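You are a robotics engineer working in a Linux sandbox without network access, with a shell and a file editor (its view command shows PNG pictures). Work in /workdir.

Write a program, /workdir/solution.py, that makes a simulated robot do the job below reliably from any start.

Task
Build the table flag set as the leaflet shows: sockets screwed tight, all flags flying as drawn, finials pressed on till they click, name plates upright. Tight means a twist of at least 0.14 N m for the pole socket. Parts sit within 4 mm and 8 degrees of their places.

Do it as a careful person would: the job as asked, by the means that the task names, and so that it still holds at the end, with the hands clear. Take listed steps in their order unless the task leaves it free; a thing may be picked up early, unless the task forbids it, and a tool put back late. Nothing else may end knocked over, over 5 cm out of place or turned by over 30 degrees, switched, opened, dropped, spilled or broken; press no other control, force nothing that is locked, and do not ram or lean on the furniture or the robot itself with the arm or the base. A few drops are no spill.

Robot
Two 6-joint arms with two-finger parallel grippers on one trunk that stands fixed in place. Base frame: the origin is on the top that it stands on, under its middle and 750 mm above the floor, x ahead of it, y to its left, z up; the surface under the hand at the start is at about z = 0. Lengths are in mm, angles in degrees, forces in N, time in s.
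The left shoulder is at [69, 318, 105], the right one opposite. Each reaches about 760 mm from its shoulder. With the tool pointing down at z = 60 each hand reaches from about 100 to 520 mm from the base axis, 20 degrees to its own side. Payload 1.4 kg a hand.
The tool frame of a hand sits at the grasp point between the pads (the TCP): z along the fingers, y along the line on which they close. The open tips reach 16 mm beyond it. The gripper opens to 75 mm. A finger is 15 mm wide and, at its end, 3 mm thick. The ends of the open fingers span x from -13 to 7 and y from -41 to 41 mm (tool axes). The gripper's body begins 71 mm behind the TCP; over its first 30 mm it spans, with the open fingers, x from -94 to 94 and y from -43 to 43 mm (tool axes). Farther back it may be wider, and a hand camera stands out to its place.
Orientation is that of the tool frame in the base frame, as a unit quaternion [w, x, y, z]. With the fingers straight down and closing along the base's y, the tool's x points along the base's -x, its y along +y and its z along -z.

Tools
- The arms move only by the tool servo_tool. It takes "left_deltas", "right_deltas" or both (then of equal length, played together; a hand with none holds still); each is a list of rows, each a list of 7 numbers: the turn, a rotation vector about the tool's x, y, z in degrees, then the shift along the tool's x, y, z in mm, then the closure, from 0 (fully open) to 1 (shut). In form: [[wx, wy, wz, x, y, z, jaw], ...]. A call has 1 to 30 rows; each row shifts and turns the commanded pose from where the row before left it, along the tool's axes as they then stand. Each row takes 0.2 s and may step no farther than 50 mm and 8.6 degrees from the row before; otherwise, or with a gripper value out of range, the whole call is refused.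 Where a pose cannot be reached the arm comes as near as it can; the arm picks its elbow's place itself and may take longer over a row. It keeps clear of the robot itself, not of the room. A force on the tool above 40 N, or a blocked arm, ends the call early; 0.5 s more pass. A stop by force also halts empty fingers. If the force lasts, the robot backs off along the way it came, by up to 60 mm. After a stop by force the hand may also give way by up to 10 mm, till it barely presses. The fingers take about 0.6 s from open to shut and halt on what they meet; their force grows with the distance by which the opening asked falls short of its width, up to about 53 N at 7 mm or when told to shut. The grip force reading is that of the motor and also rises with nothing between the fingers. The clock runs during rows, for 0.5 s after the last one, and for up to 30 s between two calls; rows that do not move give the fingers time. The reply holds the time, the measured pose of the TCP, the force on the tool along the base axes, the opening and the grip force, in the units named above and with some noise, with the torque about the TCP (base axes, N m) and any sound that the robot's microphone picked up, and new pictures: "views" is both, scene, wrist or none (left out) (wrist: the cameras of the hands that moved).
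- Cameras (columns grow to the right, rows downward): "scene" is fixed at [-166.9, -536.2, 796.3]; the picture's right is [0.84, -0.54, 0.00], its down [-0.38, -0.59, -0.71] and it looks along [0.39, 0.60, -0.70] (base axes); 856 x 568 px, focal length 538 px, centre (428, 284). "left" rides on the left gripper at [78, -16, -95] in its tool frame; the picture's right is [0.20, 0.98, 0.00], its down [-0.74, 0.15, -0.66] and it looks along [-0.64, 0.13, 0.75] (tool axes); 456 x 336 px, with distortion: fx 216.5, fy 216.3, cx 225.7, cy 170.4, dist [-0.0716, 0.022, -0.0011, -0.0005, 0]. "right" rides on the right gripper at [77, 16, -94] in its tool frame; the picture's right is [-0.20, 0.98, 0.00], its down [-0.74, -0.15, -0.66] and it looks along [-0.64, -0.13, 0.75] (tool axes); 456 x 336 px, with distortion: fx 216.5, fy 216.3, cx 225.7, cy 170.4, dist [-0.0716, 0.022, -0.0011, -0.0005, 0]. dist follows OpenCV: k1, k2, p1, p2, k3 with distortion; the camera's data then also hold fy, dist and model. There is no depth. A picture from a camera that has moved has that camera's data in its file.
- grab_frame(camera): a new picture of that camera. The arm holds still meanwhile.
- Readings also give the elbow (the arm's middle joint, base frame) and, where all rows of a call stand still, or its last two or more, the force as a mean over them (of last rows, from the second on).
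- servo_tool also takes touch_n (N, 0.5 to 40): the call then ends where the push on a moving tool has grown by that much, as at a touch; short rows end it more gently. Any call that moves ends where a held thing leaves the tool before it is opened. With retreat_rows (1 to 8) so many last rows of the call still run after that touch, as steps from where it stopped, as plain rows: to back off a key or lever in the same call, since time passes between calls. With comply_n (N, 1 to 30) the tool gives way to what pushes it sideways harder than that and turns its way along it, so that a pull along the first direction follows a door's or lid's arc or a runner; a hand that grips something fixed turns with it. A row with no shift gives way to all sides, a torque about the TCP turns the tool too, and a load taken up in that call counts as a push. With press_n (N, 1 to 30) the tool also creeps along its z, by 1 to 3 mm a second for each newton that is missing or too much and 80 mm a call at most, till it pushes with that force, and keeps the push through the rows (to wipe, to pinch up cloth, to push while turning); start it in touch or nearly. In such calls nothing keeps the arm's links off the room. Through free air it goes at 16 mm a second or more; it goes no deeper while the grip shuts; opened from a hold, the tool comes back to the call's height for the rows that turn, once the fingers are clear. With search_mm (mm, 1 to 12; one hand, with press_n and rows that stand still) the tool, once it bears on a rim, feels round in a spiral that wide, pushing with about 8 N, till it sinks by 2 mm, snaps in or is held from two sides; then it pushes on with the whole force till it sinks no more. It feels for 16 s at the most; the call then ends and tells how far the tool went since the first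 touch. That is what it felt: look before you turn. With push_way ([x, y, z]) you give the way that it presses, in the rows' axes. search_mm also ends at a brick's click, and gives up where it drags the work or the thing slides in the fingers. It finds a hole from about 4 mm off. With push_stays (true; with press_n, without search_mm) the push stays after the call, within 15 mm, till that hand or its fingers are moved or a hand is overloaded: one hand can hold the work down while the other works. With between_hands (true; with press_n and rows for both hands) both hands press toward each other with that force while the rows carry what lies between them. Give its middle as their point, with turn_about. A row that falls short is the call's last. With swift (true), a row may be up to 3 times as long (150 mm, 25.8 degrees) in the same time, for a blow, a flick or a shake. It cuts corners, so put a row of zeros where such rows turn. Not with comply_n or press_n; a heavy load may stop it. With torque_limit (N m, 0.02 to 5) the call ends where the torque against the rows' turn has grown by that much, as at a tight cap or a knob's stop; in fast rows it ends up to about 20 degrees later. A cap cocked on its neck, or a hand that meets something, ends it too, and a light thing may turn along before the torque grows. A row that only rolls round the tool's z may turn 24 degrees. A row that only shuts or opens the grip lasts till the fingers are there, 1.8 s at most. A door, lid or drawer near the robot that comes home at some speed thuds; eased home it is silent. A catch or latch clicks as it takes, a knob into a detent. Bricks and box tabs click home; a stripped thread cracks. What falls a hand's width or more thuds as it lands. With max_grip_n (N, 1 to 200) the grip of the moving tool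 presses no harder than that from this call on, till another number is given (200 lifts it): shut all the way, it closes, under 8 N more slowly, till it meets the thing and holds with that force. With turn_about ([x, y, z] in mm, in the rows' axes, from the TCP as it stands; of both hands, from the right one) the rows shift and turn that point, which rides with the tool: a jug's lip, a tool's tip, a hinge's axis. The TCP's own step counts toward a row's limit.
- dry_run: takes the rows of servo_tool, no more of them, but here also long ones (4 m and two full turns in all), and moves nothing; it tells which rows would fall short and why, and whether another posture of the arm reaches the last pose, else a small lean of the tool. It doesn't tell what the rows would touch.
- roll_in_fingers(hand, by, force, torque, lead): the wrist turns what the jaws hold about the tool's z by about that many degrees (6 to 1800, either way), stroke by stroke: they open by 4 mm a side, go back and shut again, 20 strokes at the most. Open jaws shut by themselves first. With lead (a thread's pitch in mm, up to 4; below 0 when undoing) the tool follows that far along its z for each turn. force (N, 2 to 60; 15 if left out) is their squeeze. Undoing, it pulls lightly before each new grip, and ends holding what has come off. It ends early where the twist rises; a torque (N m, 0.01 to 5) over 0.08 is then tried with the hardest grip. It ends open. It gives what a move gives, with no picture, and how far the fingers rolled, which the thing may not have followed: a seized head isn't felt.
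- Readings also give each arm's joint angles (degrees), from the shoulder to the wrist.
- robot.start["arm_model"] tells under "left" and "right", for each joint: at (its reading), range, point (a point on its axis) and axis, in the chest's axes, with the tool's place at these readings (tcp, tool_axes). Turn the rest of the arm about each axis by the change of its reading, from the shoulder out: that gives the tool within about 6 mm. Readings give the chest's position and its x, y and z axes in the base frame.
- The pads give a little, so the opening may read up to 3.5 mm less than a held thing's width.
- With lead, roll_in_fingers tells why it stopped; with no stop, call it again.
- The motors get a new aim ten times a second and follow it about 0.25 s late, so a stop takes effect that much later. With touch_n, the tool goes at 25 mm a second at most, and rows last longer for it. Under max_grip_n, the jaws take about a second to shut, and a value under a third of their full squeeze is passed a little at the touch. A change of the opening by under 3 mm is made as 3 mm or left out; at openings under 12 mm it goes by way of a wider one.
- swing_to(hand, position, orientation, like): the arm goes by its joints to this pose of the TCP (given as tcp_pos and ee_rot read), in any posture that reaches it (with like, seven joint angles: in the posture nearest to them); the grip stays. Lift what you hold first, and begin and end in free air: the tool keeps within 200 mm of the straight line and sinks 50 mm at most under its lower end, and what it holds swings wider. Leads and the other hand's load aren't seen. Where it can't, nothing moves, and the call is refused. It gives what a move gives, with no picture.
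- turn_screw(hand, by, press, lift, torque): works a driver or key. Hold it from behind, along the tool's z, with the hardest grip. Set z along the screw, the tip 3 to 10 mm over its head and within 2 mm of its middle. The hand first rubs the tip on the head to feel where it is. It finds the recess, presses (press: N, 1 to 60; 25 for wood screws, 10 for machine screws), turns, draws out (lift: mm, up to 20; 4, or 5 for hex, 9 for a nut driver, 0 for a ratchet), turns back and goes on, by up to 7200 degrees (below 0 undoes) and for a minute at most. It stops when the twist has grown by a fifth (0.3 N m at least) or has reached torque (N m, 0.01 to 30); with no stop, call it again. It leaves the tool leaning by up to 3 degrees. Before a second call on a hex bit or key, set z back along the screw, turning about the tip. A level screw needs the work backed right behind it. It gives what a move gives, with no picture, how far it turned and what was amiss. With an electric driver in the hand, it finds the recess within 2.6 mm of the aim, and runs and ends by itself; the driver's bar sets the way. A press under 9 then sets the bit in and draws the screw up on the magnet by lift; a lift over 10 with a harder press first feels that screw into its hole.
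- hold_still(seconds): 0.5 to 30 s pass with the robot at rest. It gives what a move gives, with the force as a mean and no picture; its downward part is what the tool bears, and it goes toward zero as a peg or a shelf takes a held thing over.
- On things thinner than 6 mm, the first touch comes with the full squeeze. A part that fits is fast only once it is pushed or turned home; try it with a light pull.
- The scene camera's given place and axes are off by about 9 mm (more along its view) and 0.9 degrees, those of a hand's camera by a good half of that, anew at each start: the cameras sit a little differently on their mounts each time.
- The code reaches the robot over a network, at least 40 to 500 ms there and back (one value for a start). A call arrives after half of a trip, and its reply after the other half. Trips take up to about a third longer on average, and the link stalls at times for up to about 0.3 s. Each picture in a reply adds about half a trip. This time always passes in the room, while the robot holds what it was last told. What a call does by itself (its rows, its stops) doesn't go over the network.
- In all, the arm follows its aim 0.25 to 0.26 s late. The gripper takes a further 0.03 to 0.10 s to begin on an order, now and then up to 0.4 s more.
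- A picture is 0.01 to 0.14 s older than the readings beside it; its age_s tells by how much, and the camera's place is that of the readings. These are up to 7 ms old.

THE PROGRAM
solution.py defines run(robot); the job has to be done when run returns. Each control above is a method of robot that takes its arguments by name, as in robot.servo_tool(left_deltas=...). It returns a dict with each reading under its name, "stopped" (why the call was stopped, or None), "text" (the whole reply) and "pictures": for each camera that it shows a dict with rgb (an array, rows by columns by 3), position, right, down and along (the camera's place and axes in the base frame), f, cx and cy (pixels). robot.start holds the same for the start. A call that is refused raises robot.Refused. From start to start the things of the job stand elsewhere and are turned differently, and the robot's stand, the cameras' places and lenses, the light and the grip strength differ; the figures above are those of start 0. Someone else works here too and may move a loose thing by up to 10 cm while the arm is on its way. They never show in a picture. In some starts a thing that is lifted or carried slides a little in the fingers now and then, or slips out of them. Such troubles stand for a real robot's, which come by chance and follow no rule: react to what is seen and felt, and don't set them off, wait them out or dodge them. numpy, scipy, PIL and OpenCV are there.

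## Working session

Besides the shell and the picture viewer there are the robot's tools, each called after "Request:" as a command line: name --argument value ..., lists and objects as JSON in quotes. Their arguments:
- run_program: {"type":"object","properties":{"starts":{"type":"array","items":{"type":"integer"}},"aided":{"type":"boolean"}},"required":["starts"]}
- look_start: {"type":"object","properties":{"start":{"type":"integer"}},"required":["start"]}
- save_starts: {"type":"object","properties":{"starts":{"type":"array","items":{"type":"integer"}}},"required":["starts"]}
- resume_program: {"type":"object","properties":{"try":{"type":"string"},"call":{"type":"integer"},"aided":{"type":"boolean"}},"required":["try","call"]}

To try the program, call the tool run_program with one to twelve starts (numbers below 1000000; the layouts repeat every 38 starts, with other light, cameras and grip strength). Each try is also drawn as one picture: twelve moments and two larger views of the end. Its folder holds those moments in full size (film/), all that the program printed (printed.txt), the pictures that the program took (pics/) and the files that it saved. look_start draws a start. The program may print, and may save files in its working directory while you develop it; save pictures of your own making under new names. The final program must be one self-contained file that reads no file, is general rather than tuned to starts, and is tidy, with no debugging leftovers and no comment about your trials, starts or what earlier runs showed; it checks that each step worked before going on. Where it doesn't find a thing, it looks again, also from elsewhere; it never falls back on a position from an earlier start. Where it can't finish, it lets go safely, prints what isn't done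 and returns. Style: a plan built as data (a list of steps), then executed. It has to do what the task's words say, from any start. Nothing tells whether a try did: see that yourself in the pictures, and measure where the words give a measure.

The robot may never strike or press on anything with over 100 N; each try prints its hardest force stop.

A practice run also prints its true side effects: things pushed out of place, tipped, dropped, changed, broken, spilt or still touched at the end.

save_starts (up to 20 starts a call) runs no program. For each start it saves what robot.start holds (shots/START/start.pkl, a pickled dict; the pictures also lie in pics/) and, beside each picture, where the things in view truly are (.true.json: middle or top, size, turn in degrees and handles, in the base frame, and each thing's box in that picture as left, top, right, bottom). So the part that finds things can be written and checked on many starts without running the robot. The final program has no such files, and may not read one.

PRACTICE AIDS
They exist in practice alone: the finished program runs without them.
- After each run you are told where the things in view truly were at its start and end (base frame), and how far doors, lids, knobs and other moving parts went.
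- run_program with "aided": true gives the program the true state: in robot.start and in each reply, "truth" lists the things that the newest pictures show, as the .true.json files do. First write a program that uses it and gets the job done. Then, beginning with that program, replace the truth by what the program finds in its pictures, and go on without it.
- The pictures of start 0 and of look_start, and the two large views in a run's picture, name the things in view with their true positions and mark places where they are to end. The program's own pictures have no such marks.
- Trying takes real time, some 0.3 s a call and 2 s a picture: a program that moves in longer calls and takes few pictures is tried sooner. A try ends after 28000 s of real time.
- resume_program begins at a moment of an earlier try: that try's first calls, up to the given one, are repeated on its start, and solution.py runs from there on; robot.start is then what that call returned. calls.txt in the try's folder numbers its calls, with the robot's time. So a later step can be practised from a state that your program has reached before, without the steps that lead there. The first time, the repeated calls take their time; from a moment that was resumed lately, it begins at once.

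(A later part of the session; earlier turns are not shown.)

```bash
cd /workdir && cat src/i_cell.py; cat src/k_stock.py
```

```text
# ---------------------------------------------------------------- the work cell

# Joint angles of the left arm; the right arm takes them mirrored.
PARKED = (30, -25, 85, 70, 0, 0)
SURVEY = ((42, -41, 109, 82, 9, 39), (63, -22, 107, 71, -5, 91), (2, -12, 104, 81, -37, 80), (-57, -21, 107, 74, -23, 103),
          (-35, 22, 62, 62, 15, 35), (-35, -25, 105, 75, 0, -15), (-66, 34, 34, 76, -41, -102), (-50, 1, 121, -13, -29, -101),
          (-62, -3, 92, 60, -6, -100), (-56, -33, 105, 79, -2, -93), (0, -35, 105, 80, 0, 0), (5, 5, 80, 66, -8, -30),
          (9, -11, 102, 80, 34, -104), (70, -16, 111, 72, 46, -97))
MAST = obstacle("mast", [Solid([(x + dx, y, z) for x, z in ((0, 0), (0, 80), (-330, 620)) for dx in (-45, 45) for y in (-45, 45)])])
FEET = [obstacle("arm foot", [box((-40, 40), (-102, 102), (0, 20))], shift(60, 300 * side)) for side in SIDES.values()]
UNSEEN = obstacle("room not yet seen", [box((215, 600), (130, 900), (0, 185)), box((140, 600), (-900, 900), (0, 120)),
                                     Solid([(x, y, z) for y in (-500, 600) for x, z in ((455, 0), (540, 330), (800, 0), (800, 330))])])


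def mirrored(posture, side):
    return np.array(posture, float) * (side, 1, 1, 1, side, side)


class Cell:
    """Both arms and what is known to stand around them."""

    def __init__(self, robot):
        self.robot = robot
        self.arms = [Arm(robot, name) for name in SIDES]
        self.things = [MAST, *FEET, UNSEEN]
        self.busy, self.views, self.bare = None, [], None
        self.zones = []  # room that the arms keep out of for the time being
        self.mounted = {}  # the parts that are on the base, by their kind and place
        self.lost, self.troubles = set(), 0  # the things that seem to have moved; the troubles of the step at hand
        self.rng = np.random.default_rng(1)

    def other(self, arm):
        return self.arms[1 - self.arms.index(arm)]

    def space(self, arm, hand=None, skip=(), beside=None):
        """The arm's room once the other arm is parked, unless that one is busy where it is, or is taken to be in the posture beside."""
        other = self.other(arm)
        things = [thing for thing in self.things + self.zones if thing not in (*skip, *arm.load(), *other.load())]
        if beside is None:
            beside = other.joints if other is self.busy else mirrored(PARKED, other.side)
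        return Space(arm, things, other, beside, arm.hand(max(arm.width, arm.opening)) if hand is None else hand, skip)

    def free_arms(self):
        return [arm for arm in self.arms if arm.held is None]

    def holder(self, thing):
        return next((arm for arm in self.arms if arm.held is thing), None)

    def all(self, *kinds):
        return [thing for thing in self.things if thing.kind in kinds]

    @property
    def base(self):
        return self.all(BASE)[0]

    def loose(self, *kinds):
        """The parts of these kinds that are not yet on the base."""
        return [thing for thing in self.all(*kinds) if thing not in self.mounted.values()]

    def others(self, *but):
        return [thing for thing in self.things if thing not in but and thing is not UNSEEN]

    def park(self, arm):
        posture = mirrored(PARKED, arm.side)
        if np.abs(arm.joints - posture).max() > 7:
            self.take_route(arm, self.space(arm, beside=self.other(arm).joints), posture)

    def go(self, arm, posture, opening=None):
        """Takes an arm to a posture through free air. The fingers go to the opening on the way; where room is short, they travel narrow."""
        if self.other(arm) is not self.busy:
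            self.park(self.other(arm))
        if opening is None or abs(opening - arm.width) < 3:
            return self.take_route(arm, self.space(arm), posture, opening)
        both = self.space(arm, np.concatenate([arm.hand(max(opening, arm.width)), arm.hand(min(opening, arm.width))[:2 * len(FINGER_BALLS)]]))
        if both.clearance([arm.joints, posture]).min() > 10:
            return self.take_route(arm, both, posture, opening)
        if opening < arm.width:
            arm.set_opening(opening)
        self.take_route(arm, self.space(arm), posture)
        if opening != arm.opening:
            arm.set_opening(opening)

    def take_route(self, arm, space, posture, opening=None):
        """Moves an arm by a free way. One that has lost its aim gets into the open first; where it won't follow, the way is planned anew."""
        for count in range(7):
            start = arm.joints
            if space.clearance(start)[0] > 8:
                arm.renew_aim(200)
            stops = space.route(arm.joints, posture)
            if stops:
                if arm.stale == np.inf:
                    line = np.linspace(arm.joints, stops[0], 30)
                    stops = [line[np.r_[space.clearance(line[:-1]) > 11, True].argmax()]]
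                arm.opening = arm.opening if opening is None else opening
                if arm.travel(stops) and np.allclose(stops[-1], posture):
                    return
            elif count or space.clearance(start)[0] > TRAVEL_MARGIN:
                break
            if not stops or count and arm.stale == np.inf and np.abs(arm.joints - start).max() < 4:
                self.slip_away(arm, space)
        raise Trouble(f"the {arm.name} arm finds no free way")

    def slip_away(self, arm, space):
        """Takes an arm a little way out of a tight corner, in any direction in which the robot will follow."""
        start = arm.joints
        ends = start + 8 * self.rng.normal(size=(300, 6))
        gaps = np.array([space.clearance(start + share * (ends - start)) for share in (0.15, 0.3, 0.5, 0.75, 1)])
        tools = arm.frames(ends)[:, 6]
        room = gaps[-1] + sum(gap_between(moved_balls(tools, balls), space.other) for balls in (GUARDED_HULL, FINGER_HULL)).clip(None, 200) / 4
        free = (gaps.min(0) > min(space.clearance(start)[0] - 1, 8)) & (arm.leeway(ends) > 2)
        for posture in cheap_first(ends, np.where(free, -room, np.inf), 12)[0]:
            if arm.first_short(arm.aims_for(np.linspace(start, posture, 7)[1:])[0]) is None and arm.travel([posture]):
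                return

    def rise(self, arm):
        """Takes an arm straight up out of whatever stands round it, before anything has been seen."""
        start = arm.tool
        outward = np.cross(unit((start[:3, 3] - arm.build.root[:3, 3]) * (1, 1, 0)), UP)
        tools = np.array([nudge(start, np.r_[(z - start[2, 3]) * UP, outward * np.interp(z, (start[2, 3], 145, 250), (0, 3, 36))])
                          for z in np.linspace(start[2, 3], 250, 9)[1:]])
        path = arm.solve(tools)
        arm.opening = OPENING
        arm.follow(path[np.isfinite(path).all(1)])
        arm.renew_aim()

    def calibrate(self):
        """Looks round with both hands, finds how the arms truly stand, and gives the points of the room that were matched."""
        for arm in self.arms:
            self.rise(arm)
        views = []
        for arm in self.arms:
            own = []
            for posture in SURVEY:
                self.go(arm, mirrored(posture, arm.side))
                own.append(arm.look())
            arm.build = Build(arm.side, find_mount(arm.side, own))
            for view in own:
                arm.place_view(view)
            views += own
        builds, points, miss = fit_builds([arm.build for arm in self.arms], views)
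        print(f"arms calibrated on {len(points)} points, {miss:.2f} pixels off")
        for arm, build in zip(self.arms, builds):
            arm.build = build
            arm.gains = table_gains([arm.place_view(view) for view in views if view.side == arm.side])
        self.views = views
        self.change_frame(np.eye(4))
        return points

    def change_frame(self, change, things=()):
        for arm in self.arms:
            arm.build.root = change @ arm.build.root
            for view in self.views:
                if view.side == arm.side:
                    arm.place_view(view)
        for thing in things:
            thing.pose = change @ thing.pose

    def sight_lines(self, eyes, point, skip=()):
        """Which of the eyes have a free line of sight to the point."""
        free, pieces = np.ones(len(eyes), bool), [piece for thing in self.others(*skip) for piece in thing.pieces()]
        if self.busy:
            pieces += gripper_pieces(self.busy.tool, self.busy.width)
            balls = np.concatenate([self.busy.body(self.busy.joints), moved_balls(self.busy.tool, gripper_balls(self.busy.side, 0)[2 * len(FINGER_BALLS):])])
            for share in np.linspace(0.2, 1, 9):
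                free &= (length((point + share * (eyes - point))[:, None] - balls[:, :3]) > balls[:, 3] + 12).all(1)
        for solid, T in pieces:
            start = carry(inverse(T), [point])[0]
            if solid.distance(start) > 1:
                free &= solid.entry(start, carry(inverse(T), eyes) - start) > 1
        return free

    def look_at(self, point, distance, skip=(), apart_from=(), square_to=None, along=None, elevation=55, rate=None):
        """A picture of a point from about that distance: from another side than some views, square to a direction or along a line.

        rate(arm, postures) gives further costs."""
        choices = []
        for arm in [arm for arm in self.arms if arm is not self.busy]:
            count = 6000 if rate or along is not None else 1500
            swing = np.degrees(np.arctan2(*(point - arm.build.root[:3, 3])[1::-1]))
            pitch, tip, roll, out, across, farther = self.rng.uniform((75, -65, -110, -75, -25, 0.85), (205, 65, 110, -35, 25, 1.5), (count, 6)).T
            tools = turn(Z, swing) @ turn(Y, pitch) @ turn(X, tip) @ turn(Z, roll)
            eye = arm.build.camera[:3, 3]
            ways = unit(np.column_stack([out, across * 0.6, np.full(count, 45.0)]) + (45, 0, 0) - eye)
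            rays = np.einsum("nij,nj->ni", tools[:, :3, :3], ways)
            eyes = point - rays * distance * farther[:, None]
            tools[:, :3, 3] = eyes - tools[:, :3, :3] @ eye
            postures = arm.solve(tools)
            costs = (np.abs(postures - arm.joints).max(1) / 60 + 3 * np.abs(farther - 1)
                     + np.abs(np.degrees(np.arcsin(-rays[:, 2])) - elevation) / 25)
            for view in apart_from:
                costs += 4 * ramp(rays @ unit(point - view.camera[:3, 3]), 0.6, 1)
            if square_to is not None:
                costs += 6 * (rays @ unit(square_to)) ** 2
            if along is not None:
                costs += 10 * (1 - np.abs(rays @ along))
            good = np.flatnonzero((arm.leeway(postures) > 3) & self.sight_lines(eyes, point, skip))
            if rate and len(good):
                costs[good] += rate(arm, postures[good])
            good = cheap_first(good, costs[good], 250)[0]
            if len(good):
                good = good[self.space(arm, None if arm.held else arm.hand(OPENING)).clearance(postures[good]) > TRAVEL_MARGIN]
            choices += [(costs[k], arm, postures[k]) for k in good[:2]]
        for _, arm, posture in sorted(choices, key=lambda choice: choice[0]):
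            try:
                self.go(arm, posture, None if arm.held else OPENING)
                return arm.look()
            except Trouble as trouble:
                print(trouble)
        raise Unseen("no camera gets to see the place")


def table_gains(views):
    """The factors that make the table top neutral grey in one camera's pictures."""
    spots = np.column_stack(grid(np.arange(110, 450, 12), np.arange(-600, 600, 12), [0]))
    colours = np.concatenate([sample(view.rgb, pixels[None])[0] for view in views
                              for pixels in [to_pixels(carry(inverse(view.camera), spots))]]).astype(float)
    colours = colours[(colours.min(1) > 70) & (colours[:, 2] > 0.78 * colours[:, 0])]
    return 150 / np.median(colours, 0)


# ---------------------------------------------------------------- taking stock

TABLE = np.array([(0, -750), (580, 750)])


def look_again(cell, point, views, distance=230):
    """One more view of a point, from a side that the given views don't have, if a camera can get there."""
    try:
        cell.views.append(cell.look_at(point, distance, apart_from=views))
        return cell.views[-1:]
    except Trouble as trouble:
        print(trouble)
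        return []


def find_for_sure(cell, kind, count, low, high):
    """So many things of a kind. Where they don't show clearly, the hands look closer, and then all over the area."""
    spots = [np.array([x, y, 10]) for x in np.linspace(low[0], high[0], 4)[1:-1] for y in np.arange(low[1] + 80, high[1], 160)]
    checked, extra = [], []
    for _ in range(len(spots) + 2 * count + 2):
        found = search(kind, cell.views, low, high, cell.others(), count)
        doubtful = [thing.middle() for thing in found if thing.score < SURE]
        if len(found) == count and not doubtful:
            return found
        fresh = [spot for spot in doubtful if sum(length(spot - old) < 40 for old in checked) < 2] or spots
        if not fresh:
            break
        checked.append(fresh.pop(0))
        extra += look_again(cell, checked[-1], extra[-1:] + best_views(cell.views, checked[-1], 20, 2))
    if len(found) < count or found[-1].score < 0.25:
        raise Trouble(f"not every {kind.name} is to be seen")
    return found


def furnish_boards(cell, boards):
    """Tells the two boards apart by what stands on them, and adds them with their poles and plates."""
    def dressed(board, half_turn, kind, loads, places):
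        stand = Thing(kind, board.pose @ turn(Z, half_turn), board.score)
        starts = [stand.pose @ shift(x, y, BOARD_TOP) for x, y in places]
        return [stand] + [fit_thing(load, start, best_views(cell.views, carry(start, [load.middle])[0], 40, 7), [stand], (2,) * 6, (5, 3, 2))
                          for load, start in zip(loads, starts)]

    for kind, loads, places in ((FLAG_BOARD, PLATES, RACKS), (POLE_BOARD, (POLE,) * 3, HOLDERS)):
        board, things = max(((board, dressed(board, half_turn, kind, loads, places)) for board in boards for half_turn in (0, 180)),
                            key=lambda choice: sum(thing.score for thing in choice[1]))
        boards.remove(board)
        cell.things += things


def survey(cell):
    """Calibrates the arms, and finds what stands round the work."""
    points = cell.calibrate()
    cell.things += [*find_leaflet(points), *find_tray(cell.views), *find_leads(cell.views)]


def take_stock(cell):
    cell.things = [MAST, *FEET, UNSEEN, *cell.all(LEAFLET, TRAY, LEADS)]
    cell.things += find_for_sure(cell, BASE, 1, *TABLE)
    flags = []
    for _ in FLAGS:
        rest = [kind for kind in FLAGS if kind not in [flag.kind for flag in flags]]
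        flags += sorted((flag for kind in rest for flag in search(kind, cell.views, *TABLE, cell.others() + flags)), key=lambda flag: flag.score)[-1:]
    cell.things += flags
    furnish_boards(cell, find_for_sure(cell, BOARD, 2, *TABLE))
    cell.change_frame(levelling(cell.all(BASE, POLE_BOARD, FLAG_BOARD)), cell.others(MAST, *FEET))
    cell.things.remove(UNSEEN)
    cell.bare = bare_table(cell.views)
    middle = cell.all(POLE_BOARD)[0].pose[:2, 3]
    for kind in (SOCKET, FINIAL):
        cell.things += find_for_sure(cell, kind, 3, middle - 250, middle + 250)
    for kind in FLAGS:
        if not any(flag.score > 0.7 * SURE for flag in cell.all(kind)):
            cell.things = cell.others(*cell.all(kind))
            middle = cell.all(FLAG_BOARD)[0].pose[:2, 3]
            cell.things += find_for_sure(cell, kind, 1, middle - 300, middle + 300)
    cell.views = []
```

```bash
cd /workdir && cat src/m_fitting.py; cat src/f_arm.py
```

```text
# ---------------------------------------------------------------- bringing a part into its seat

HOVER = 3.0


def seat(cell, place, height):
    return cell.base.pose @ shift(*place, height)


def sight_base(cell, views, point):
    """Sets the base, with all that is on it, to where the views show it near a point."""
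    seen = sight_stand(cell, cell.base, views, point)
    if seen.support < 0.45:
        cell.lost.add(cell.base)
        raise Trouble("the base has moved")
    if seen.support > 0:
        move_along(cell, cell.base, seen.pose)


def by_base(cell, view, point):
    """The view, moved so that it shows the base where that is taken to be."""
    seen = sight_stand(cell, cell.base, [view], point)
    return view.moved(cell.base.pose @ inverse(seen.pose), 0.4) if seen.support > 0.45 else view


def check_seat(cell, kind, k, view=None):
    """Makes sure from two sides that a part is in its seat. One that is found elsewhere counts as loose again."""
    part = cell.mounted[kind, k]
    in_base = inverse(cell.base.pose) @ part.pose

    def misplaced(seen):
        rises = carry(seen, kind.corners)[:, Z] - carry(cell.base.pose @ in_base, kind.corners)[:, Z]
        print("    in seat?", kind.name, rises.max(), (inverse(cell.base.pose @ in_base) @ seen)[:3, 3])
        return np.abs(rises).max() > 4.5 or length((inverse(cell.base.pose @ in_base) @ seen)[:2, 3]) > 5

    if view:
        sight_base(cell, [view], part.pose[:3, 3])
        point = part.pose[:3, 3] + 35 * UP
        views = [view, by_base(cell, cell.look_at(point, 180, skip=[part], square_to=point - view.camera[:3, 3], elevation=40), part.pose[:3, 3])]
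        seen = fit_thing(kind, part.pose, views, cell.others(part), (1.5, 1.5, 2, 3, 3, 3), (5, 3, 2))
        print(f"    seat support {seen.support:.2f}")
        if seen.support > 0.65 and not misplaced(seen.pose):
            return
    views, found = locate(cell, part), part.pose
    if length(found[:3, 3] - (cell.base.pose @ in_base)[:3, 3]) < 30:
        sight_base(cell, views, found[:3, 3])
    part.pose = found if misplaced(found) else cell.base.pose @ in_base
    if misplaced(found):
        del cell.mounted[kind, k]
        raise Trouble(f"the {kind.name} is not in its seat")


def sight_top(top, views, part):
    """Sets the top of a pole to where the views show it under a held part; tells whether they fix its place."""
    start = best_shift(top.kind.drawn, top.pose, [view.without([part]) for view in views], 12)
    fit = fit_outline(top.kind.drawn, start, views, (2, 2, 2, 1, 1, 0.1), part.pieces(), (3, 2, 2))
    print(f"    top seen {fit.support:.2f} n {fit.count}", fit.pose[:3, 3] - top.pose[:3, 3], fit.spread[:3], "from foot", fit.pose[:3, 3] - part.pose[:3, 3])
    if fit.support > 0.5:
        top.pose, top.support = pose(top.pose[:3, :3], fit.pose[:3, 3]), fit.support
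    return fit.support > 0.5 and fit.spread[:2].max() < 0.7


def likeliest_spot(misses, capture, sight_line):
    """Where a hole most likely is, from its supposed place, after the part has met its rim at these spots.

    The flatter the camera's line of sight, the less it tells about the distance."""
    steps = np.arange(-8, 8.1, 0.25)
    spots, along = np.dstack(np.meshgrid(steps, steps)), unit(sight_line[:2])
    stretch = np.clip(1.3 * length(sight_line[:2]) / abs(sight_line[Z]), 1, 2.5)
    belief = (1 + (length(spots - (spots @ along)[..., None] * along * (1 - 1 / stretch)) / 2) ** 2) ** -2.5
    for miss in misses:
        belief *= 1 - 0.92 * np.exp(-length((spots - miss) / capture) ** 4)
    return spots.reshape(-1, 2)[cv2.GaussianBlur(belief, (0, 0), sigmaX=2 * capture[0], sigmaY=2 * capture[1]).argmax()]


class Insertion:
    """Feels the held part into a hole or onto a pin of the target, whose rim lies that high above the move's goal.

    capture is how far off the part may be along the target's x and y, and probe how far below the rim it is sent."""

    def __init__(self, cell, move, target, rim, capture, probe):
        self.cell, self.arm, self.part, self.target, self.capture, self.probe = cell, move.arm, move.arm.held, target, np.array(capture), probe
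        self.at_rim, self.aside = inverse(target.pose) @ move.goal @ shift(z=rim), np.zeros(2)

    def tool(self, height):
        return self.target.pose @ shift(*self.aside, height) @ self.at_rim @ self.arm.grasp

    def place(self, T=None):
        """Where the part, or another pose, is from the part's place on the rim."""
        return (inverse(self.target.pose) @ (self.part.pose if T is None else T))[:3, 3] - self.at_rim[:3, 3]

    def line_up(self, height, tries):
        return self.arm.line_up(self.tool(height), -UP, 0.45 * self.capture.min(), tries, inverse(self.arm.grasp)[:3, 3])

    def sight_base(self, views):
        sight_base(self.cell, views, (self.target.pose @ self.at_rim)[:3, 3])

    def arrive(self):
        self.cell.go(self.arm, self.arm.postures(self.tool(HOVER + 14)))
        if self.target is self.cell.base:
            self.sight_base([check_grip(self.arm)])

    def take_sight(self, helped):
        """Looks where the target lies under the part, and gives the line of sight.

        If help is asked for, or the hand's own camera looks too flatly, the other hand looks on from the side."""
        cell, arm, target, on_base = self.cell, self.arm, self.target, self.target is self.cell.base
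        self.line_up(HOVER + 4 * (not on_base), 1)
        views = [check_grip(arm)]
        sight_line = self.place(views[0].camera)
        for _ in range(2):
            views += side_views(cell, arm, views) if helped or not on_base or unit(sight_line)[Z] < 0.5 else []
            if len(views) > 1:
                fit_grasp(arm, views)
                arm.taken = arm.grasp
            if on_base:
                self.sight_base(views)
            if on_base or sight_top(target, views, self.part):
                break
        if not on_base and not target.support > 0.5:
            cell.lost.add(min(cell.all(POLE), key=lambda pole: pole.distance(target.pose[None, :3, 3])))
            raise Trouble("the top of the pole is not to be seen")
        return UP if len(views) > 1 else sight_line

    def peck(self):
        """Lowers the part, shaking it a little if it stands on the rim, and tells whether it went in."""
        arm, probe, above = self.arm, self.probe, self.place()
        arm.glide(shift(z=-above[Z] - probe) @ arm.tool, 3)
        first = self.place()
        if self.place()[Z] > -0.55 * probe:
            arm.servo(arm.aim + SHAKE)
        if -0.15 * probe > self.place()[Z] > -0.55 * probe:
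            push(arm, 4)
        print("    peck", self.aside, "above", above, "reached", first, self.place(), arm.force)
        return self.place()[Z] < -0.55 * probe and length(self.place()[:2] / (self.capture + 6)) < 1

    def run(self):
        arm = self.arm
        self.part.failed += (self.tool(0),)
        self.arrive()
        felt = -np.inf  # how high the part has stood on the rim
        for series in range(4):
            self.aside, misses = np.zeros(2), []
            arm.renew_aim(120)
            sight_line = self.take_sight(series > 0)
            if self.target is not self.cell.base:
                self.target.pose = shift(z=np.clip(felt - 0.5 - (self.target.pose @ self.at_rim)[Z, 3], 0, 4)) @ self.target.pose
            for _ in range(2 + series if self.target is self.cell.base else 1 + series // 2):
                self.aside = likeliest_spot(misses, self.capture, sight_line)
                if self.line_up(HOVER, 4) > 3:
                    arm.stale = np.inf
                else:
                    misses.append(self.place()[:2])
                    if self.peck():
                        return
                    felt = self.part.pose[Z, 3]
                arm.glide(shift(z=HOVER + 9 - self.place()[Z]) @ arm.tool, 5)
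                if arm.stale == np.inf:
                    break
        raise Trouble(f"the {self.part.kind.name} doesn't find its seat")


def push(arm, force, at=None, way=-UP, **options):
    """Bears down or another way with a force, where the tool is or at another pose, shaking the joints so that all of it comes through."""
    posture = arm.joints if at is None else arm.postures(at)
    aim = (arm.read if at is None else arm.build.read_joints(posture, 0)) + arm.push_offset(posture, force, way)
    aims = np.concatenate([np.linspace(arm.aim, aim, int(np.abs(aim - arm.aim).max() / 2) + 4)[1:], aim + 0.6 * SHAKE])
    if force and arm.first_short(aims) is not None or arm.drive(aims, **options):
        arm.shunned.append(posture)
        raise Trouble(f"the {arm.name} arm can't bear down in that posture")


def lower(arm, rest, rim, drop, **options):
    """Slides the held part from a rim that high straight down to the height of a pose, or so near it that it may drop the rest."""
    top, height = arm.tool, rest[2, 3]
    for _ in range(8):
        left = arm.held.pose[2, 3] - height
        goal = shift(z=arm.tool[2, 3] - top[2, 3] - min(left + 2, 22)) @ top
        arm.glide(goal, 4, **options)
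        if arm.tool[2, 3] - goal[2, 3] > 5 and arm.held.pose[2, 3] - height < rim - 14:
            arm.servo(arm.aim + SHAKE)
        print("    lower", arm.held.pose[2, 3] - height, offset(arm.tool, top), arm.force, arm.reply[arm.name + "_grasp_force"], arm.width)
        if length(offset(arm.tool, top)[:2]) > 3.9:
            raise Trouble(f"the {arm.held.kind.name} goes down beside its seat")
        if left < 20 or arm.tool[2, 3] - goal[2, 3] > 8:
            break
    if arm.held.pose[2, 3] - height > drop:
        raise Trouble(f"the {arm.held.kind.name} sticks on its way down")


# ---------------------------------------------------------------- the arms

STIFFNESS = np.radians([80, 80, 80, 10, 10, 10])  # N m per degree
SHAKE = np.outer((1.5, -1.1, 0.7, -0.3, 0), (0.35, 0.65, -0.45, -0.5, -0.55, 0.45))
ROW_MM, ROW_DEGREES = 48.0, 8.3
SHORTFALL = re.compile(r"\(row (\d+): .*?short by ([\d.]+) mm")


def friction(q):
    """Degrees that each joint trails its aim."""
    return np.array([0.25, 0.27, 0.1, 0.48, 0.48, 0.43]) + (0, 0.09, 0.13, 0.02, 0.03, 0) * np.abs(weight_torques(q)) / STIFFNESS


def eased(count):
    """Shares of a way, from its first step to its end, that begin and end gently."""
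    steps = np.minimum(1, np.minimum(np.arange(count) + 0.8, np.arange(count)[::-1] * 0.8 + 0.3) / 2.2)
    return np.cumsum(steps) / steps.sum()


class Arm:
    """One arm. It is told true poses; it turns them into what the motors must read, and leads their friction."""

    def __init__(self, robot, name):
        self.robot, self.name, self.side = robot, name, SIDES[name]
        self.stated_root = shift(60, 300 * self.side)
        self.build = Build(self.side, np.eye(4))
        self.gains = np.ones(3)
        self.held, self.grips, self.grasp, self.taken = None, None, None, None
        self.riders = {}  # things that are stuck to the held one, with their poses in its frame
        self.opening = OPENING
        self.way, self.bias = np.zeros(6), np.zeros(6)
        self.stale = np.inf  # rows since the commanded pose was set afresh; endless once it is no longer known
        self.shunned, self.heard = [], ""  # postures that the robot wouldn't take; sounds
        self.take_readings(robot.start)
        self.aim, self.arrived = self.read, self.tool

    def take_readings(self, reply):
        self.reply = reply
        angles, mirror = reply[f"{self.name}_joint angles"], -self.side
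        read = np.array([mirror * angles[0], angles[1], angles[3], angles[4], mirror * (angles[5] - 90), mirror * angles[6]])
        frames = links(self.stated_root, read)
        rates = np.radians(1000 * np.array([joint_torques(frames, frames[6, :3, 3], way) for way in np.eye(3)]))
        miss = reply[f"{self.name}_tcp_pos"] - frames[6, :3, 3]
        self.read = read + rates.T @ np.linalg.solve(rates @ rates.T + 12 * np.eye(3), miss)
        self.heard += reply.get("heard") or ""
        for thing, at in self.load().items():
            thing.pose = self.tool @ at
        self.width, self.squeeze = reply[f"{self.name}_gripper_width"], reply[f"{self.name}_grasp_force"]
        self.force = np.array(reply[f"{self.name}_wrist_force"])

    @property
    def joints(self):
        return self.build.true_joints(self.read, self.way)

    @property
    def tool(self):
        return self.frames(self.joints)[6]

    def frames(self, q):
        return links(self.build.root, q, self.build.tool)

    def solve(self, tool):
        return solve_joints(self.build.root, tool, self.build.tool)

    def leeway(self, q):
        """Degrees left to the nearest joint limit; far below 0 where there is no posture."""
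        read = q - self.build.zero
        return np.nan_to_num(np.minimum(read - JOINT_LOW, JOINT_HIGH - read).min(-1), nan=-99)

    def steps(self, aims):
        """The tool's steps from each of these joint aims to the next, as shift and turn."""
        tools = links(self.stated_root, np.clip(aims, JOINT_LOW + 0.3, JOINT_HIGH - 0.3))[:, 6]
        return untwist(inverse(tools[:-1]) @ tools[1:])

    def rows(self, steps):
        jaw = float(np.clip(1 - self.opening / OPENING, 0, 1))
        return {f"{self.name}_deltas": [[*map(float, step[3:]), *map(float, step[:3]), jaw] for step in steps]}

    def first_short(self, aims):
        """The number of the first of these aims that the robot says it would fall short of, or None."""
        asked = np.unique(np.linspace(0, len(aims) - 1, 30).round().astype(int))
        short = SHORTFALL.search(self.robot.dry_run(**self.rows(self.steps([self.aim, *aims[asked]])))["text"])
        return asked[int(short[1]) - 1] if short else None

    def drive(self, aims, **options):
        """Sends the joints through these aims, and tells why they were stopped, if they were."""
        steps = []
        for aim in np.clip(aims, JOINT_LOW + 0.3, JOINT_HIGH - 0.3):
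            splits = (self.steps(np.linspace(self.aim, aim, count)) for count in itertools.count(2))
            steps += list(next(split for split in splits if length(split[:, :3]).max() < ROW_MM and length(split[:, 3:]).max() < ROW_DEGREES))
            self.aim = aim
        for first in range(0, len(steps), 30):
            self.take_readings(self.robot.servo_tool(**self.rows(steps[first:first + 30]), **options))
            short = SHORTFALL.search(self.reply["text"])
            stop = self.reply["stopped"] or short and float(short[2]) >= 3 and "the pose is out of its reach"
            self.stale += np.inf if stop or short else len(steps[first:first + 30])
            if stop:
                self.aim = self.read
                self.shunned += [self.joints] * bool(short)
                return stop
        return None

    def servo(self, aims, **options):
        stop = self.drive(aims, **options)
        if stop:
            raise Trouble(f"the {self.name} arm was stopped: {stop}")

    def renew_aim(self, after=0):
        """Sets the commanded pose afresh if it has drifted for so many rows, or is not known. Only for use in free air."""
        if self.stale < after:
            return
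        aim = np.clip(self.read, JOINT_LOW + 1, JOINT_HIGH - 1)
        tool, mirror = links(self.stated_root, aim)[6], -self.side
        like = [mirror * aim[0], aim[1], 0, aim[2], aim[3], mirror * aim[4] + 90, mirror * aim[5]]
        reply = self.robot.swing_to(hand=self.name, position=tool[:3, 3].tolist(), like=[float(a) for a in like],
                                    orientation=np.roll(Rotation.from_matrix(tool[:3, :3]).as_quat(), 1).tolist())
        self.aim, self.stale, self.bias = aim, 0, np.zeros(6)
        self.take_readings(reply)

    def aims_for(self, path):
        """Aims that take the joints through true angles in spite of their friction, and the way that each then went last."""
        last, way, aims = self.joints, self.way, []
        lead = np.clip(self.aim - self.read, -friction(last) - 0.4, friction(last) + 0.4)
        for q, usual in zip(path, friction(path)):
            most = np.maximum(usual, np.abs(lead) - 0.03 * np.abs(q - last))
            lead = np.clip(lead + 2 * (q - last), np.where(lead < 0, -most, -usual), np.where(lead > 0, most, usual))
            way, last = np.clip(way + (q - last) / 0.15, -1, 1), q
            aims.append(self.build.read_joints(q, way) + lead)
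        return np.array(aims), way

    def follow(self, path, **options):
        """Moves through true joint angles, a row for each."""
        aims, self.way = self.aims_for(np.array(path))
        self.servo(aims, **options)

    def travel(self, stops):
        """Moves in straight lines of the joints through the given postures, and tells whether it got there.

        Of a way that the robot wouldn't follow, no more is tried than the very beginning; an arm that is held up goes back."""
        path, last = [], self.joints
        for stop in stops:
            tools = self.frames(np.linspace(last, stop, 8))[:, 6]
            steps = untwist(inverse(tools[:-1]) @ tools[1:])
            rows = max(7 * length(steps[:, :3]).max() / 44, 7 * length(steps[:, 3:]).max() / 7.6, np.abs(stop - last).max() / 7)
            path += list(last + (stop - last) * eased(int(rows) + 4)[:, None])
            last = stop
        aims, way = self.aims_for(np.array(path))
        short = self.first_short(aims)
        if short is not None:
            if short < 3:
                self.drive(aims[:5])
            else:
                self.shunned.append(path[short])
            return False
        self.way = way
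        self.servo(aims)
        self.bias, self.arrived = np.zeros(6), self.tool
        if np.abs(self.aim - self.read).max() < 3:
            return True
        print("    held up", self.name, self.aim - self.read, self.force, self.stale)
        if self.stale < np.inf:
            self.shunned.append(self.joints)
            self.servo(aims[::-1])
        if np.abs(self.aim - self.read).max() >= 3:
            self.aim, self.stale = self.read, np.inf
        return False

    def postures(self, tools):
        path = self.solve(tools)
        if self.leeway(path).min() < -1.5:
            raise Trouble(f"the {self.name} arm can't reach that far")
        return path

    def glide(self, goal, step=10.0, **options):
        """Moves the tool in a straight line, by at most step mm a row."""
        way = offset(goal, self.tool)
        count = int(max(length(way[:3]), 2.5 * length(way[3:])) / step + 2.5)
        self.follow(self.postures(nudge(self.tool, way * eased(count)[:, None])), **options)

    def settle(self, posture):
        """Shakes the joints loose from their friction round a posture."""
        self.servo(self.build.read_joints(posture, 0) + SHAKE)
        self.way = np.zeros(6)

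    def line_up(self, goal, way, within, tries=3, point=(0, 0, 0)):
        """Comes up to a pose along a way, after shaking the joints loose, till a point of the tool is near enough to its line.

        Tells how near that is."""
        path = self.postures(pose(position=np.outer(np.linspace(-9, 0, 5), way)) @ goal)
        going = np.clip((path[-1] - path[0]) / 0.7, -1, 1)
        wanted = self.build.read_joints(path, going)
        for gain in (0.7, 0.5, 0.4, 0.4)[:tries]:
            self.servo(np.concatenate([wanted[0] + SHAKE, wanted[1:] + friction(path[-1]) * going]) + self.bias)
            self.way, self.bias = going, np.clip(self.bias + gain * (wanted[-1] - self.read), -2, 2)
            miss = carry(self.tool, [point])[0] - carry(goal, [point])[0]
            miss = length(miss - 0.6 * (miss @ way) * way)
            if miss < within:
                break
        print("      line up", gain, miss, self.bias, self.stale)
        return miss

    def push_offset(self, q, force, way=-UP):
        """What to add to the joint aims for the fingertips to push with a force, straight down or another way."""
        frames = self.frames(q)
        return joint_torques(frames, carry(frames[..., 6, :, :], [(0, 0, 9)])[..., 0, :], force * way) / STIFFNESS

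    def set_opening(self, opening, **options):
        self.opening = opening
        self.servo([self.aim] * 2, **options)

    def look(self):
        """A new picture from this hand, at rest."""
        self.servo([self.aim], views="wrist")
        pictures = self.reply.get("pictures") or {}
        if self.name not in pictures:
            pictures = self.robot.grab_frame(camera=self.name)["pictures"]
        view = View(pictures[self.name])
        view.side, view.read, view.way, view.width = self.side, self.read, self.way, self.width
        return self.place_view(view)

    def place_view(self, view):
        tool = self.frames(self.build.true_joints(view.read, view.way))[6]
        view.place(tool, tool @ self.build.camera, self.gains)
        return view

    def body(self, q):
        """The balls of the arm's links, without the gripper."""
        frames = self.frames(q)
        return np.concatenate([moved_balls(frames[..., k, :, :], balls) for k, balls in enumerate(LINK_BALLS)], -2)

    def load(self):
        """The things that the hand carries, with their poses in tool axes."""
        things = {self.held: np.eye(4), **self.riders} if self.held else {}
        return {thing: inverse(self.grasp) @ at for thing, at in things.items()}

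    def hand(self, width, skip=()):
        """The balls of the gripper and of what it carries, in tool axes."""
        load = [moved_balls(at, thing.kind.balls) for thing, at in self.load().items() if thing not in skip]
        return np.concatenate([gripper_balls(self.side, width), *load])
```

```bash
cd /workdir && for s in 60 74 112; do echo "=== $s"; grep "tug\|meet\|offered\|TROUBLE\|together:\|missed\|slid\|set down\|stopped" runs/046_start$s/out.txt | cut -c1-170 | head -64; done
```

```text
=== 60
the Chinese flag has slid in the fingers (0.63)
    meet right -4.059615502566832 14.6 [ 0.57 -0.   21.69]
    offered 0.60 0.65 [ 0.58  0.34 -1.21 -2.59 -0.83 -1.11]
    tug way Chinese flag [-0.87  0.   -0.5 ] 1.137274264478948
    meet left 0.8103504238707682 1.2 [15.7   0.   14.87]
    offered 0.48 0.87 [-0.37  2.46 -2.97  3.99 -3.19 -1.1 ]
TROUBLE at call 135 ['stopped in row 2 (right hand): the held thing left the tool; the commanded pose is now the measured one']
pull apart any flags that are stuck together: the right arm was stopped: stopped in row 2 (right hand): the held thing left the tool; the commanded pose is now the measur
TROUBLE at call 143 []
pull apart any flags that are stuck together: the right arm finds no free way
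TROUBLE at call 151 []
TROUBLE at call 152 ['stopped in row 4 (right hand): the held thing left the tool; the commanded pose is now the measured one']
pull apart any flags that are stuck together: the right arm was stopped: stopped in row 4 (right hand): the held thing left the tool; the commanded pose is now the measur
    set down miss [ 3.15 -3.29  9.47 -0.53 -0.34  0.11]
the German flag has slid in the fingers (0.56)
    meet right -0.21383333245036007 1.2 [15.7   0.    6.87]
    offered 0.41 0.69 [-0.54  1.53  2.66 -1.    1.44 -0.97]
    tug way German flag [-0.05 -0.   -1.  ] -3.2796449509527013
    meet left -4.341231589601838 14.6 [ 0.89  0.   21.72]
    offered 0.44 0.65 [ 3.62  1.31 -2.91 -1.14 -3.49  0.47]
    tug 6 apart 3.9 | [ 1.7   2.66 -4.33  0.73  0.35  0.81] [-0.4 -2.3  1.3] 0.7 | [ 1.06 -0.37 -1.31 -0.29  0.16 -0.18] [ 2.1  5.8 -2.1] 13.9
    tug 12 apart 6.4 | [ 2.86  3.63 -5.56  0.95  0.52  0.99] [-5.9 -9.9  3.9] 0.7 | [ 0.83 -1.17 -1.19 -0.46  0.02 -0.3 ] [ 7.5 11.1 -2.9] 13.9
    tug 17 apart 9.8 | [ 3.79  5.43 -7.38  1.16  0.76  1.01] [ -6.9 -13.1   5.4] 0.7 | [ 0.72 -2.13 -1.06 -0.48  0.08 -0.32] [ 8.  15.5 -4.2] 13.8
    tug 21 apart 13.6 | [ 4.79  7.78 -9.05  1.3   0.96  1.26] [ -5.3 -16.8   6.2] 0.7 | [ 0.47 -2.82 -0.49 -0.46  0.08 -0.16] [ 8.4 21.3 -5.9] 13.8
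    tug 24 apart 17.7 | [  5.66   9.38 -11.85   1.48   1.29   1.48] [ -6.3 -17.9   6.9] 0.7 | [ 0.17 -4.29 -0.38 -0.63  0.13 -0.13] [ 8.9 22.  -6.9] 13.8
    tug 24 apart 21.2 | [  6.15  11.22 -12.38   1.22   1.27   1.48] [ -6.3 -19.9   8.3] 0.7 | [-0.88 -5.4   0.04 -0.63  0.06  0.01] [10.6 22.4 -6.1] 13.8
    tug 24 apart 24.3 | [  6.98  12.32 -13.32   1.3    1.41   1.37] [ -7.2 -19.5   7.7] 0.7 | [-1.69 -6.53  0.92 -0.56 -0.05  0.1 ] [11.  23.3 -6.3] 13.8
    tug 24 apart 27.2 | [  7.25  13.68 -13.09   1.22   1.28   1.3 ] [ -7.  -19.7   6.6] 0.7 | [-2.55 -7.78  1.69 -0.57 -0.17  0.16] [10.3 23.  -5.5] 13.8
    tug 24 apart 30.2 | [  7.62  14.85 -14.1    1.11   1.22   1.25] [ -6.3 -20.    8. ] 0.7 | [-3.64 -8.98  1.89 -0.84 -0.07  0.17] [ 8.6 22.3 -8.3] 13.8
    tug 24 apart 33.6 | [  8.7   16.37 -14.74   1.09   1.31   1.32] [ -6.1 -19.5   7.5] 0.7 | [ -3.76 -10.35   2.7   -0.76  -0.13   0.22] [ 8.9 23.2 -6.5] 13.8
    tug 24 apart 36.5 | [  8.84  17.81 -15.21   1.05   1.15   1.47] [ -5.9 -20.7   7.6] 0.7 | [ -4.45 -11.61   2.86  -0.72  -0.11   0.26] [10.2 23.5 -6.4] 13.8
    tug 24 apart 39.8 | [  9.72  19.04 -16.07   1.1    1.33   1.49] [ -7.  -21.1   6.6] 0.7 | [ -4.92 -12.94   3.71  -0.74  -0.14   0.17] [ 9.3 22.9 -6.6] 13.8
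    tug 24 apart 42.9 | [ 10.22  20.58 -16.99   1.2    1.31   1.61] [ -5.7 -19.5   6.9] 0.7 | [ -5.54 -14.1    3.94  -0.8   -0.12   0.3 ] [10.3 22.  -7.6] 13.8
    tug 24 apart 46.3 | [ 11.05  21.6  -18.26   1.25   1.43   1.34] [ -7.2 -19.1   6.6] 0.7 | [ -6.6  -15.31   4.82  -0.77  -0.12   0.39] [ 9.9 21.7 -7. ] 13.8
    tug 24 apart 49.4 | [ 12.11  22.69 -18.68   1.41   1.2    1.23] [ -6.9 -18.8   6.7] 0.7 | [ -7.52 -16.58   5.29  -0.85   0.05   0.52] [ 9.  22.3 -7.4] 13.9
TROUBLE at call 292 []
pull apart any flags that are stuck together: the left arm was stopped: stopped in row 1 (right hand): the held thing left the tool; the commanded pose is now the measure
    set down miss [-1.3   1.   -2.03  0.42  0.34 -0.16]
    set down miss [-0.55  0.78 -0.91  0.12  0.18  0.03]
    set down miss [-2.04  1.2  -1.49  0.36  0.2  -0.14]
    set down miss [ 0.31  2.15 -1.59  0.53 -0.07  0.15]
TROUBLE at call 1081 []
    slid 1.6 [-41.23  -0.16  -0.78]
    slid 1.6 [-43.3    1.16  -0.74]
=== 74
    meet right -9.12651747962808 1.2 [41.   -0.   35.69]
    offered 0.48 0.45 [-0.87  0.29 -0.78  2.02 -1.06  1.82]
    tug way Chinese flag [-0.5   0.    0.87] 30.808763193021075
    meet left 29.99120900987316 1.2 [44.69  0.   38.  ]
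    offered 0.55 0.66 [-0.67  2.13 -4.04  1.18  2.93 -0.87]
    tug 6 apart 4.6 | [-0.01  4.   -2.13  0.71  0.39  0.59] [ 0.  -3.8  0.3] 1.1 | [ 0.7  -0.72 -1.1  -0.35 -0.26 -0.08] [ 0.   4.1 -1. ] 0.9
    tug 12 apart 7.5 | [-0.07  6.03 -2.28  0.91  0.44  0.67] [-0.4 -9.5 -0.2] 1.1 | [ 0.37 -1.61 -1.33 -0.4  -0.21  0.03] [ 0.9 12.2  1.4] 0.9
    tug 17 apart 11.6 | [ 1.49  7.61 -3.37  1.03  0.32  0.84] [  0.7 -15.1  -0.5] 1.1 | [ 0.06 -3.99 -2.9  -0.75  0.18 -0.29] [ 1.8 16.8  1.5] 0.9
    tug 21 apart 16.9 | [ 2.39 10.54 -5.31  1.51  0.41  1.19] [  0.8 -18.2   0.6] 1.1 | [ 0.83 -6.45 -3.23 -0.9   0.04 -0.43] [ 1.6 19.4  1.6] 0.9
    tug 24 apart 23.5 | [ 3.58 14.11 -6.83  1.79  0.61  1.53] [ -0.1 -22.8   0.1] 1.1 | [ 1.32 -9.63 -3.14 -0.92 -0.15 -0.69] [ 3.4 23.2  1.9] 0.9
    tug 24 apart 28.9 | [ 4.36 16.83 -6.85  1.85  0.54  1.39] [  0.  -22.2  -0.2] 1.1 | [  1.5  -12.2   -3.2   -0.94  -0.18  -0.57] [ 3.  22.8  2.6] 0.9
    tug 24 apart 35.3 | [ 4.19 19.73 -7.9   2.08  0.68  1.36] [  0.6 -22.1  -0.6] 1.3 | [  0.25 -15.71  -3.37  -0.79  -0.04  -0.48] [ 3.1 23.9  3.2] 1.1
    tug 24 apart 42.4 | [ 4.23 23.58 -9.05  2.37  0.77  1.52] [  1.6 -21.7  -0.6] 1.1 | [ -0.12 -19.02  -3.72  -0.95   0.16  -0.43] [ 2.1 21.5  2.8] 0.9
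    tug 24 apart 168.2 | [ 12.1   89.55 -26.32  15.01   1.84  12.87] [ 1.2 -0.7  0.5] 1.1 | [ -7.81 -76.03 -53.68 -13.34   9.72 -10.32] [3.  1.7 1.2] 0.9
    set down miss [-0.98 -0.65 -1.04 -0.14  0.14 -0.11]
    meet left -6.977848879748819 1.2 [49.31 -0.   46.  ]
    offered 0.05 0.28 [4.74 0.52 3.53 1.34 0.67 2.29]
TROUBLE at call 228 []
pull apart any flags that are stuck together: the fingers missed the office flag and shut to 14 mm
    set down miss [ 1.79 -0.4  10.1  -1.44  0.5   1.11]
the office flag has slid in the fingers (0.47)
    meet left -9.574353249562083 1.2 [30.69  0.   38.  ]
    offered 0.57 0.68 [-0.01  0.25 -0.61  1.08 -0.59  1.07]
    tug way office flag [-0.21  0.    0.98] 30.613646401331206
    meet right 35.09315102612919 1.2 [49.    0.   46.08]
    offered 0.59 0.77 [-0.03 -1.1  -1.87  0.97 -0.41 -1.16]
    tug 6 apart 3.5 | [ 0.13 -1.11  0.56  0.13 -0.03 -0.2 ] [ 2.2  3.5 -1.4] 1.1 | [ 1.94  1.3  -1.79  0.29  0.24  0.44] [-2.1 -5.3  3. ] 0.7
    tug 12 apart 5.6 | [-0.35 -1.61  1.34 -0.05 -0.08 -0.16] [ 4.   8.7 -5. ] 1.1 | [ 2.4   1.75 -3.26  0.39  0.23  0.65] [-1.3 -9.5  5.7] 0.7
    tug 17 apart 8.8 | [-0.72 -2.44  1.68 -0.01 -0.09 -0.14] [ 4.2 13.9 -7.4] 1.1 | [ 2.96  2.58 -6.14  0.67  0.45  0.54] [ -1.7 -15.3   8.6] 0.7
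    tug 21 apart 11.4 | [-0.68 -2.73  2.71  0.09 -0.04 -0.07] [  1.8  17.1 -10.8] 0.9 | [ 3.59  4.1  -6.98  0.6   0.5   0.78] [ -0.4 -19.7  10. ] 0.7
    tug 24 apart 15.1 | [-1.41 -3.27  3.8   0.16  0.1   0.05] [  2.3  20.4 -12.3] 0.9 | [ 3.48  5.76 -9.32  0.74  0.83  0.84] [ -0.4 -22.   11.8] 0.7
    tug 24 apart 16.6 | [-1.98 -3.82  4.33  0.26  0.07  0.15] [  4.9  20.3 -11. ] 0.9 | [ 3.67  6.64 -9.11  0.63  0.7   0.65] [ -1.4 -22.7  10.7] 0.7
    tug 24 apart 18.1 | [-2.52 -4.71  5.02  0.22  0.17  0.21] [  3.5  20.6 -11.8] 0.9 | [ 3.49  7.02 -9.31  0.55  0.74  0.51] [ -0.3 -20.8  11.8] 0.7
    tug 24 apart 20.3 | [-2.48 -5.51  5.4   0.33  0.28  0.19] [  2.2  21.1 -11.1] 0.9 | [  3.71   8.06 -10.01   0.59   0.79   0.64] [ -1.  -21.7  12. ] 0.7
    tug 24 apart 22.6 | [-3.16 -6.35  5.8   0.36  0.32  0.35] [  3.9  20.2 -11.4] 0.9 | [  2.98   8.74 -11.67   0.61   0.83   0.6 ] [  0.4 -20.6  11.5] 0.7
    tug 24 apart 31.2 | [-2.77 -8.28  5.66  0.27 -0.34  0.39] [  4.6  18.8 -10.7] 0.9 | [  6.26  13.14 -17.24   1.31   1.91   1.77] [ -1.8 -19.4  11.4] 0.7
    tug 24 apart 46.9 | [ -6.33 -10.94   7.02   0.18   0.99   0.55] [  1.4  20.1 -11.3] 0.9 | [  9.88  19.98 -28.87   2.51   3.37   3.44] [  0.4 -21.2   9.1] 0.7
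    tug 24 apart 60.9 | [ -8.8  -14.94  13.53   0.89   0.98   1.07] [  3.7  21.4 -10.9] 0.9 | [ 12.25  25.65 -32.27   2.33   3.14   3.46] [ -0.1 -22.    9.5] 0.7
    tug 24 apart 205.5 | [-11.23 -38.64  51.05   5.78  -3.1    0.05] [ 0.6  0.6 -3. ] 0.9 | [  22.51   90.59 -127.89   13.82   18.42   17.23] [0.  1.4 0.9] 0.7
    set down miss [-0.99  0.2  -0.86  0.15  0.33  0.02]
    set down miss [-3.5   0.72 24.43 -1.01  0.66  0.01]
    set down miss [-0.88 -0.78  0.46 -0.43  0.23 -0.04]
the socket has slid in the fingers (0.47)
    set down miss [-1.44  0.98 -0.73  0.39  0.   -0.15]
    set down miss [-0.64  0.31  3.3   0.29  0.58 -0.1 ]
    set down miss [-0.05  1.11 -0.15  0.12  0.04  0.13]
    set down miss [-0.19  0.92  3.35  0.59  0.39 -0.04]
the German flag has slid in the fingers (0.47)
the Chinese flag has slid in the fingers (0.22)
    set down miss [-0.33  2.06 -0.09  0.43  0.16  0.21]
    slid 1.6 [-45.18   0.14   1.23]
    slid 1.6 [-44.52   0.09  -1.87]
=== 112
TROUBLE at call 107 []
pull apart any flags that are stuck together: the fingers missed the Chinese flag and shut to 17 mm
    meet right -8.313498686631243 1.2 [51.3  -0.   37.13]
    offered 0.63 0.79 [ 2.86  0.6  -2.6   1.37 -1.2  -3.51]
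    tug way German flag [ 0.81 -0.03 -0.59] -7.625306191627263
    meet left -8.349255181212515 1.2 [41.33 -0.   29.84]
    offered 0.07 0.49 [-2.24  0.57  1.65  0.05  3.32  0.72]
    tug 6 apart 4.0 | [ 2.64  2.18 -1.82  0.43 -0.47  0.52] [-1.1 -3.   1.4] 0.8 | [ 0.47 -1.04 -0.34  0.09  0.3  -0.21] [ 3.   1.5 -2.3] 1.0
    tug 12 apart 8.1 | [ 4.05  3.63 -2.46  0.59 -0.56  0.88] [-5.1 -8.3  1.1] 0.8 | [-0.5  -2.95 -0.9  -0.18  0.31 -0.57] [ 6.1 11.6 -0.2] 1.0
    tug 17 apart 11.4 | [ 5.57  5.05 -2.74  0.75 -0.84  1.08] [ -7.2 -13.4   2.8] 0.8 | [-0.57 -4.37 -0.67 -0.34  0.1  -0.73] [ 8.7 15.7 -1.5] 1.0
    tug 21 apart 15.7 | [ 7.18  6.52 -3.39  0.97 -1.1   1.34] [-10.  -15.9   1.8] 0.8 | [-0.88 -6.72 -1.05 -0.58 -0.02 -0.89] [11.7 20.7 -0.8] 1.0
    tug 24 apart 19.9 | [ 9.05  8.33 -3.36  1.07 -1.26  1.41] [-10.5 -19.3   3.2] 0.8 | [-1.23 -8.57 -0.66 -0.6  -0.08 -1.11] [12.3 20.5 -2. ] 1.0
    tug 24 apart 23.3 | [ 9.81  9.3  -3.54  0.99 -1.41  1.22] [-12.2 -20.2   2.2] 0.8 | [ -1.76 -10.68  -0.63  -0.62  -0.14  -1.02] [10.9 22.1 -3.1] 1.0
    tug 24 apart 27.6 | [10.52 11.6  -3.81  0.95 -0.99  1.42] [-11.7 -19.1   2.7] 0.8 | [ -2.44 -12.58  -0.65  -0.76  -0.06  -1.15] [11.8 22.3 -2.9] 1.0
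    tug 24 apart 172.0 | [ 56.3   63.48 -25.51   7.48  -1.87  14.76] [-3.6  0.4  1.6] 0.8 | [-12.62 -91.43   9.02 -17.76  -1.07  -9.98] [1.7 6.1 1.1] 1.0
    set down miss [-0.27  0.25  1.35  0.13  0.12 -0.02]
    meet right -6.745588071666904 1.2 [67.   -0.   43.77]
    offered 0.77 0.89 [ 0.7  -1.57 -3.95  0.05 -0.62 -0.56]
    tug way German flag [ 0.45 -0.01  0.89] -7.310654272088637
    meet left -6.56802567382101 1.2 [49.31 -0.   38.  ]
    offered 0.67 0.74 [ 2.26  3.07  0.32  0.51  0.51 -0.59]
    tug 6 apart 2.9 | [ 1.42  1.27  1.73 -0.23 -0.23  0.17] [ 0.6 -2.6 -0.2] 0.8 | [ 1.06 -1.12 -0.7  -0.16  0.13 -0.37] [-0.4  4.5  0.4] 0.5
    tug 12 apart 4.9 | [ 1.82  2.72  1.27 -0.1  -0.22  0.23] [-1.2 -9.3 -3. ] 0.8 | [ 1.06 -1.54 -2.02 -0.43  0.34 -0.46] [ 3.  10.1  2. ] 0.5
    tug 17 apart 6.3 | [ 2.2   3.29  1.36 -0.12 -0.33  0.3 ] [ -1.6 -14.7  -3. ] 0.8 | [ 1.47 -2.38 -2.3  -0.56  0.34 -0.58] [ 2.6 16.   3.3] 0.5
    tug 21 apart 8.4 | [ 2.81  3.98  1.57 -0.1  -0.19  0.35] [ -3.  -16.9  -3.1] 0.8 | [ 1.53 -3.45 -3.17 -0.61  0.51 -0.68] [ 3.9 18.5  4.8] 0.5
    tug 24 apart 10.8 | [ 3.26  4.85  1.68 -0.01 -0.25  0.44] [ -3.  -20.3  -5.3] 0.8 | [ 1.66 -4.86 -3.96 -0.73  0.63 -0.8 ] [ 4.5 22.3  4.9] 0.5
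    tug 24 apart 12.5 | [ 3.29  5.72  0.9   0.07 -0.18  0.44] [ -2.2 -20.2  -4.2] 0.8 | [ 1.33 -5.71 -4.78 -0.73  0.64 -0.74] [ 4.3 23.4  6.3] 0.5
    tug 24 apart 14.2 | [ 3.65  6.14  1.14  0.03 -0.29  0.4 ] [ -2.6 -20.   -5.4] 0.8 | [ 1.38 -6.95 -4.67 -0.68  0.61 -0.82] [ 3.9 23.6  6. ] 0.5
    tug 24 apart 16.0 | [ 3.68  7.19  1.41  0.19 -0.15  0.35] [ -3.1 -21.7  -5.1] 0.8 | [ 1.15 -7.6  -4.87 -0.68  0.63 -0.71] [ 5.  23.5  6.4] 0.5
    tug 24 apart 18.1 | [ 3.65  8.05  1.15  0.1  -0.13  0.35] [ -2.  -20.1  -4.9] 0.8 | [ 0.88 -8.76 -5.63 -0.71  0.67 -0.76] [ 5.3 24.6  5. ] 0.5
    tug 24 apart 22.1 | [ 5.92  9.15 -0.41  0.7  -0.02  1.05] [ -3.7 -20.9  -4.8] 0.8 | [  2.48 -11.64  -7.74  -1.19   0.78  -1.61] [ 5.1 23.   5.5] 0.5
    tug 24 apart 27.0 | [ 6.86 11.16 -0.88  0.8   0.26  1.32] [ -2.5 -19.8  -4.8] 0.8 | [  3.44 -14.51  -9.36  -1.65   0.79  -2.01] [ 6.4 24.1  4.4] 0.5
    tug 24 apart 36.7 | [ 8.06 14.48 -0.74  0.76  0.23  1.36] [ -2.5 -19.7  -4.1] 0.8 | [  4.92 -20.53 -12.61  -2.19   1.27  -2.99] [ 6.3 21.8  4.2] 0.5
    tug 24 apart 119.5 | [24.9  38.58  6.95 -0.43 -0.86  4.62] [ 0.5 -1.7 -3.4] 0.8 | [ 19.74 -71.44 -55.57  -9.58   6.69 -15.68] [1.7 0.9 0.5] 0.5
the office flag has slid in the fingers (0.24)
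    set down miss [-0.32  0.89 -1.01  0.11  0.1   0.08]
    set down miss [-0.17 -0.6  -0.15 -0.24  0.02 -0.05]
```

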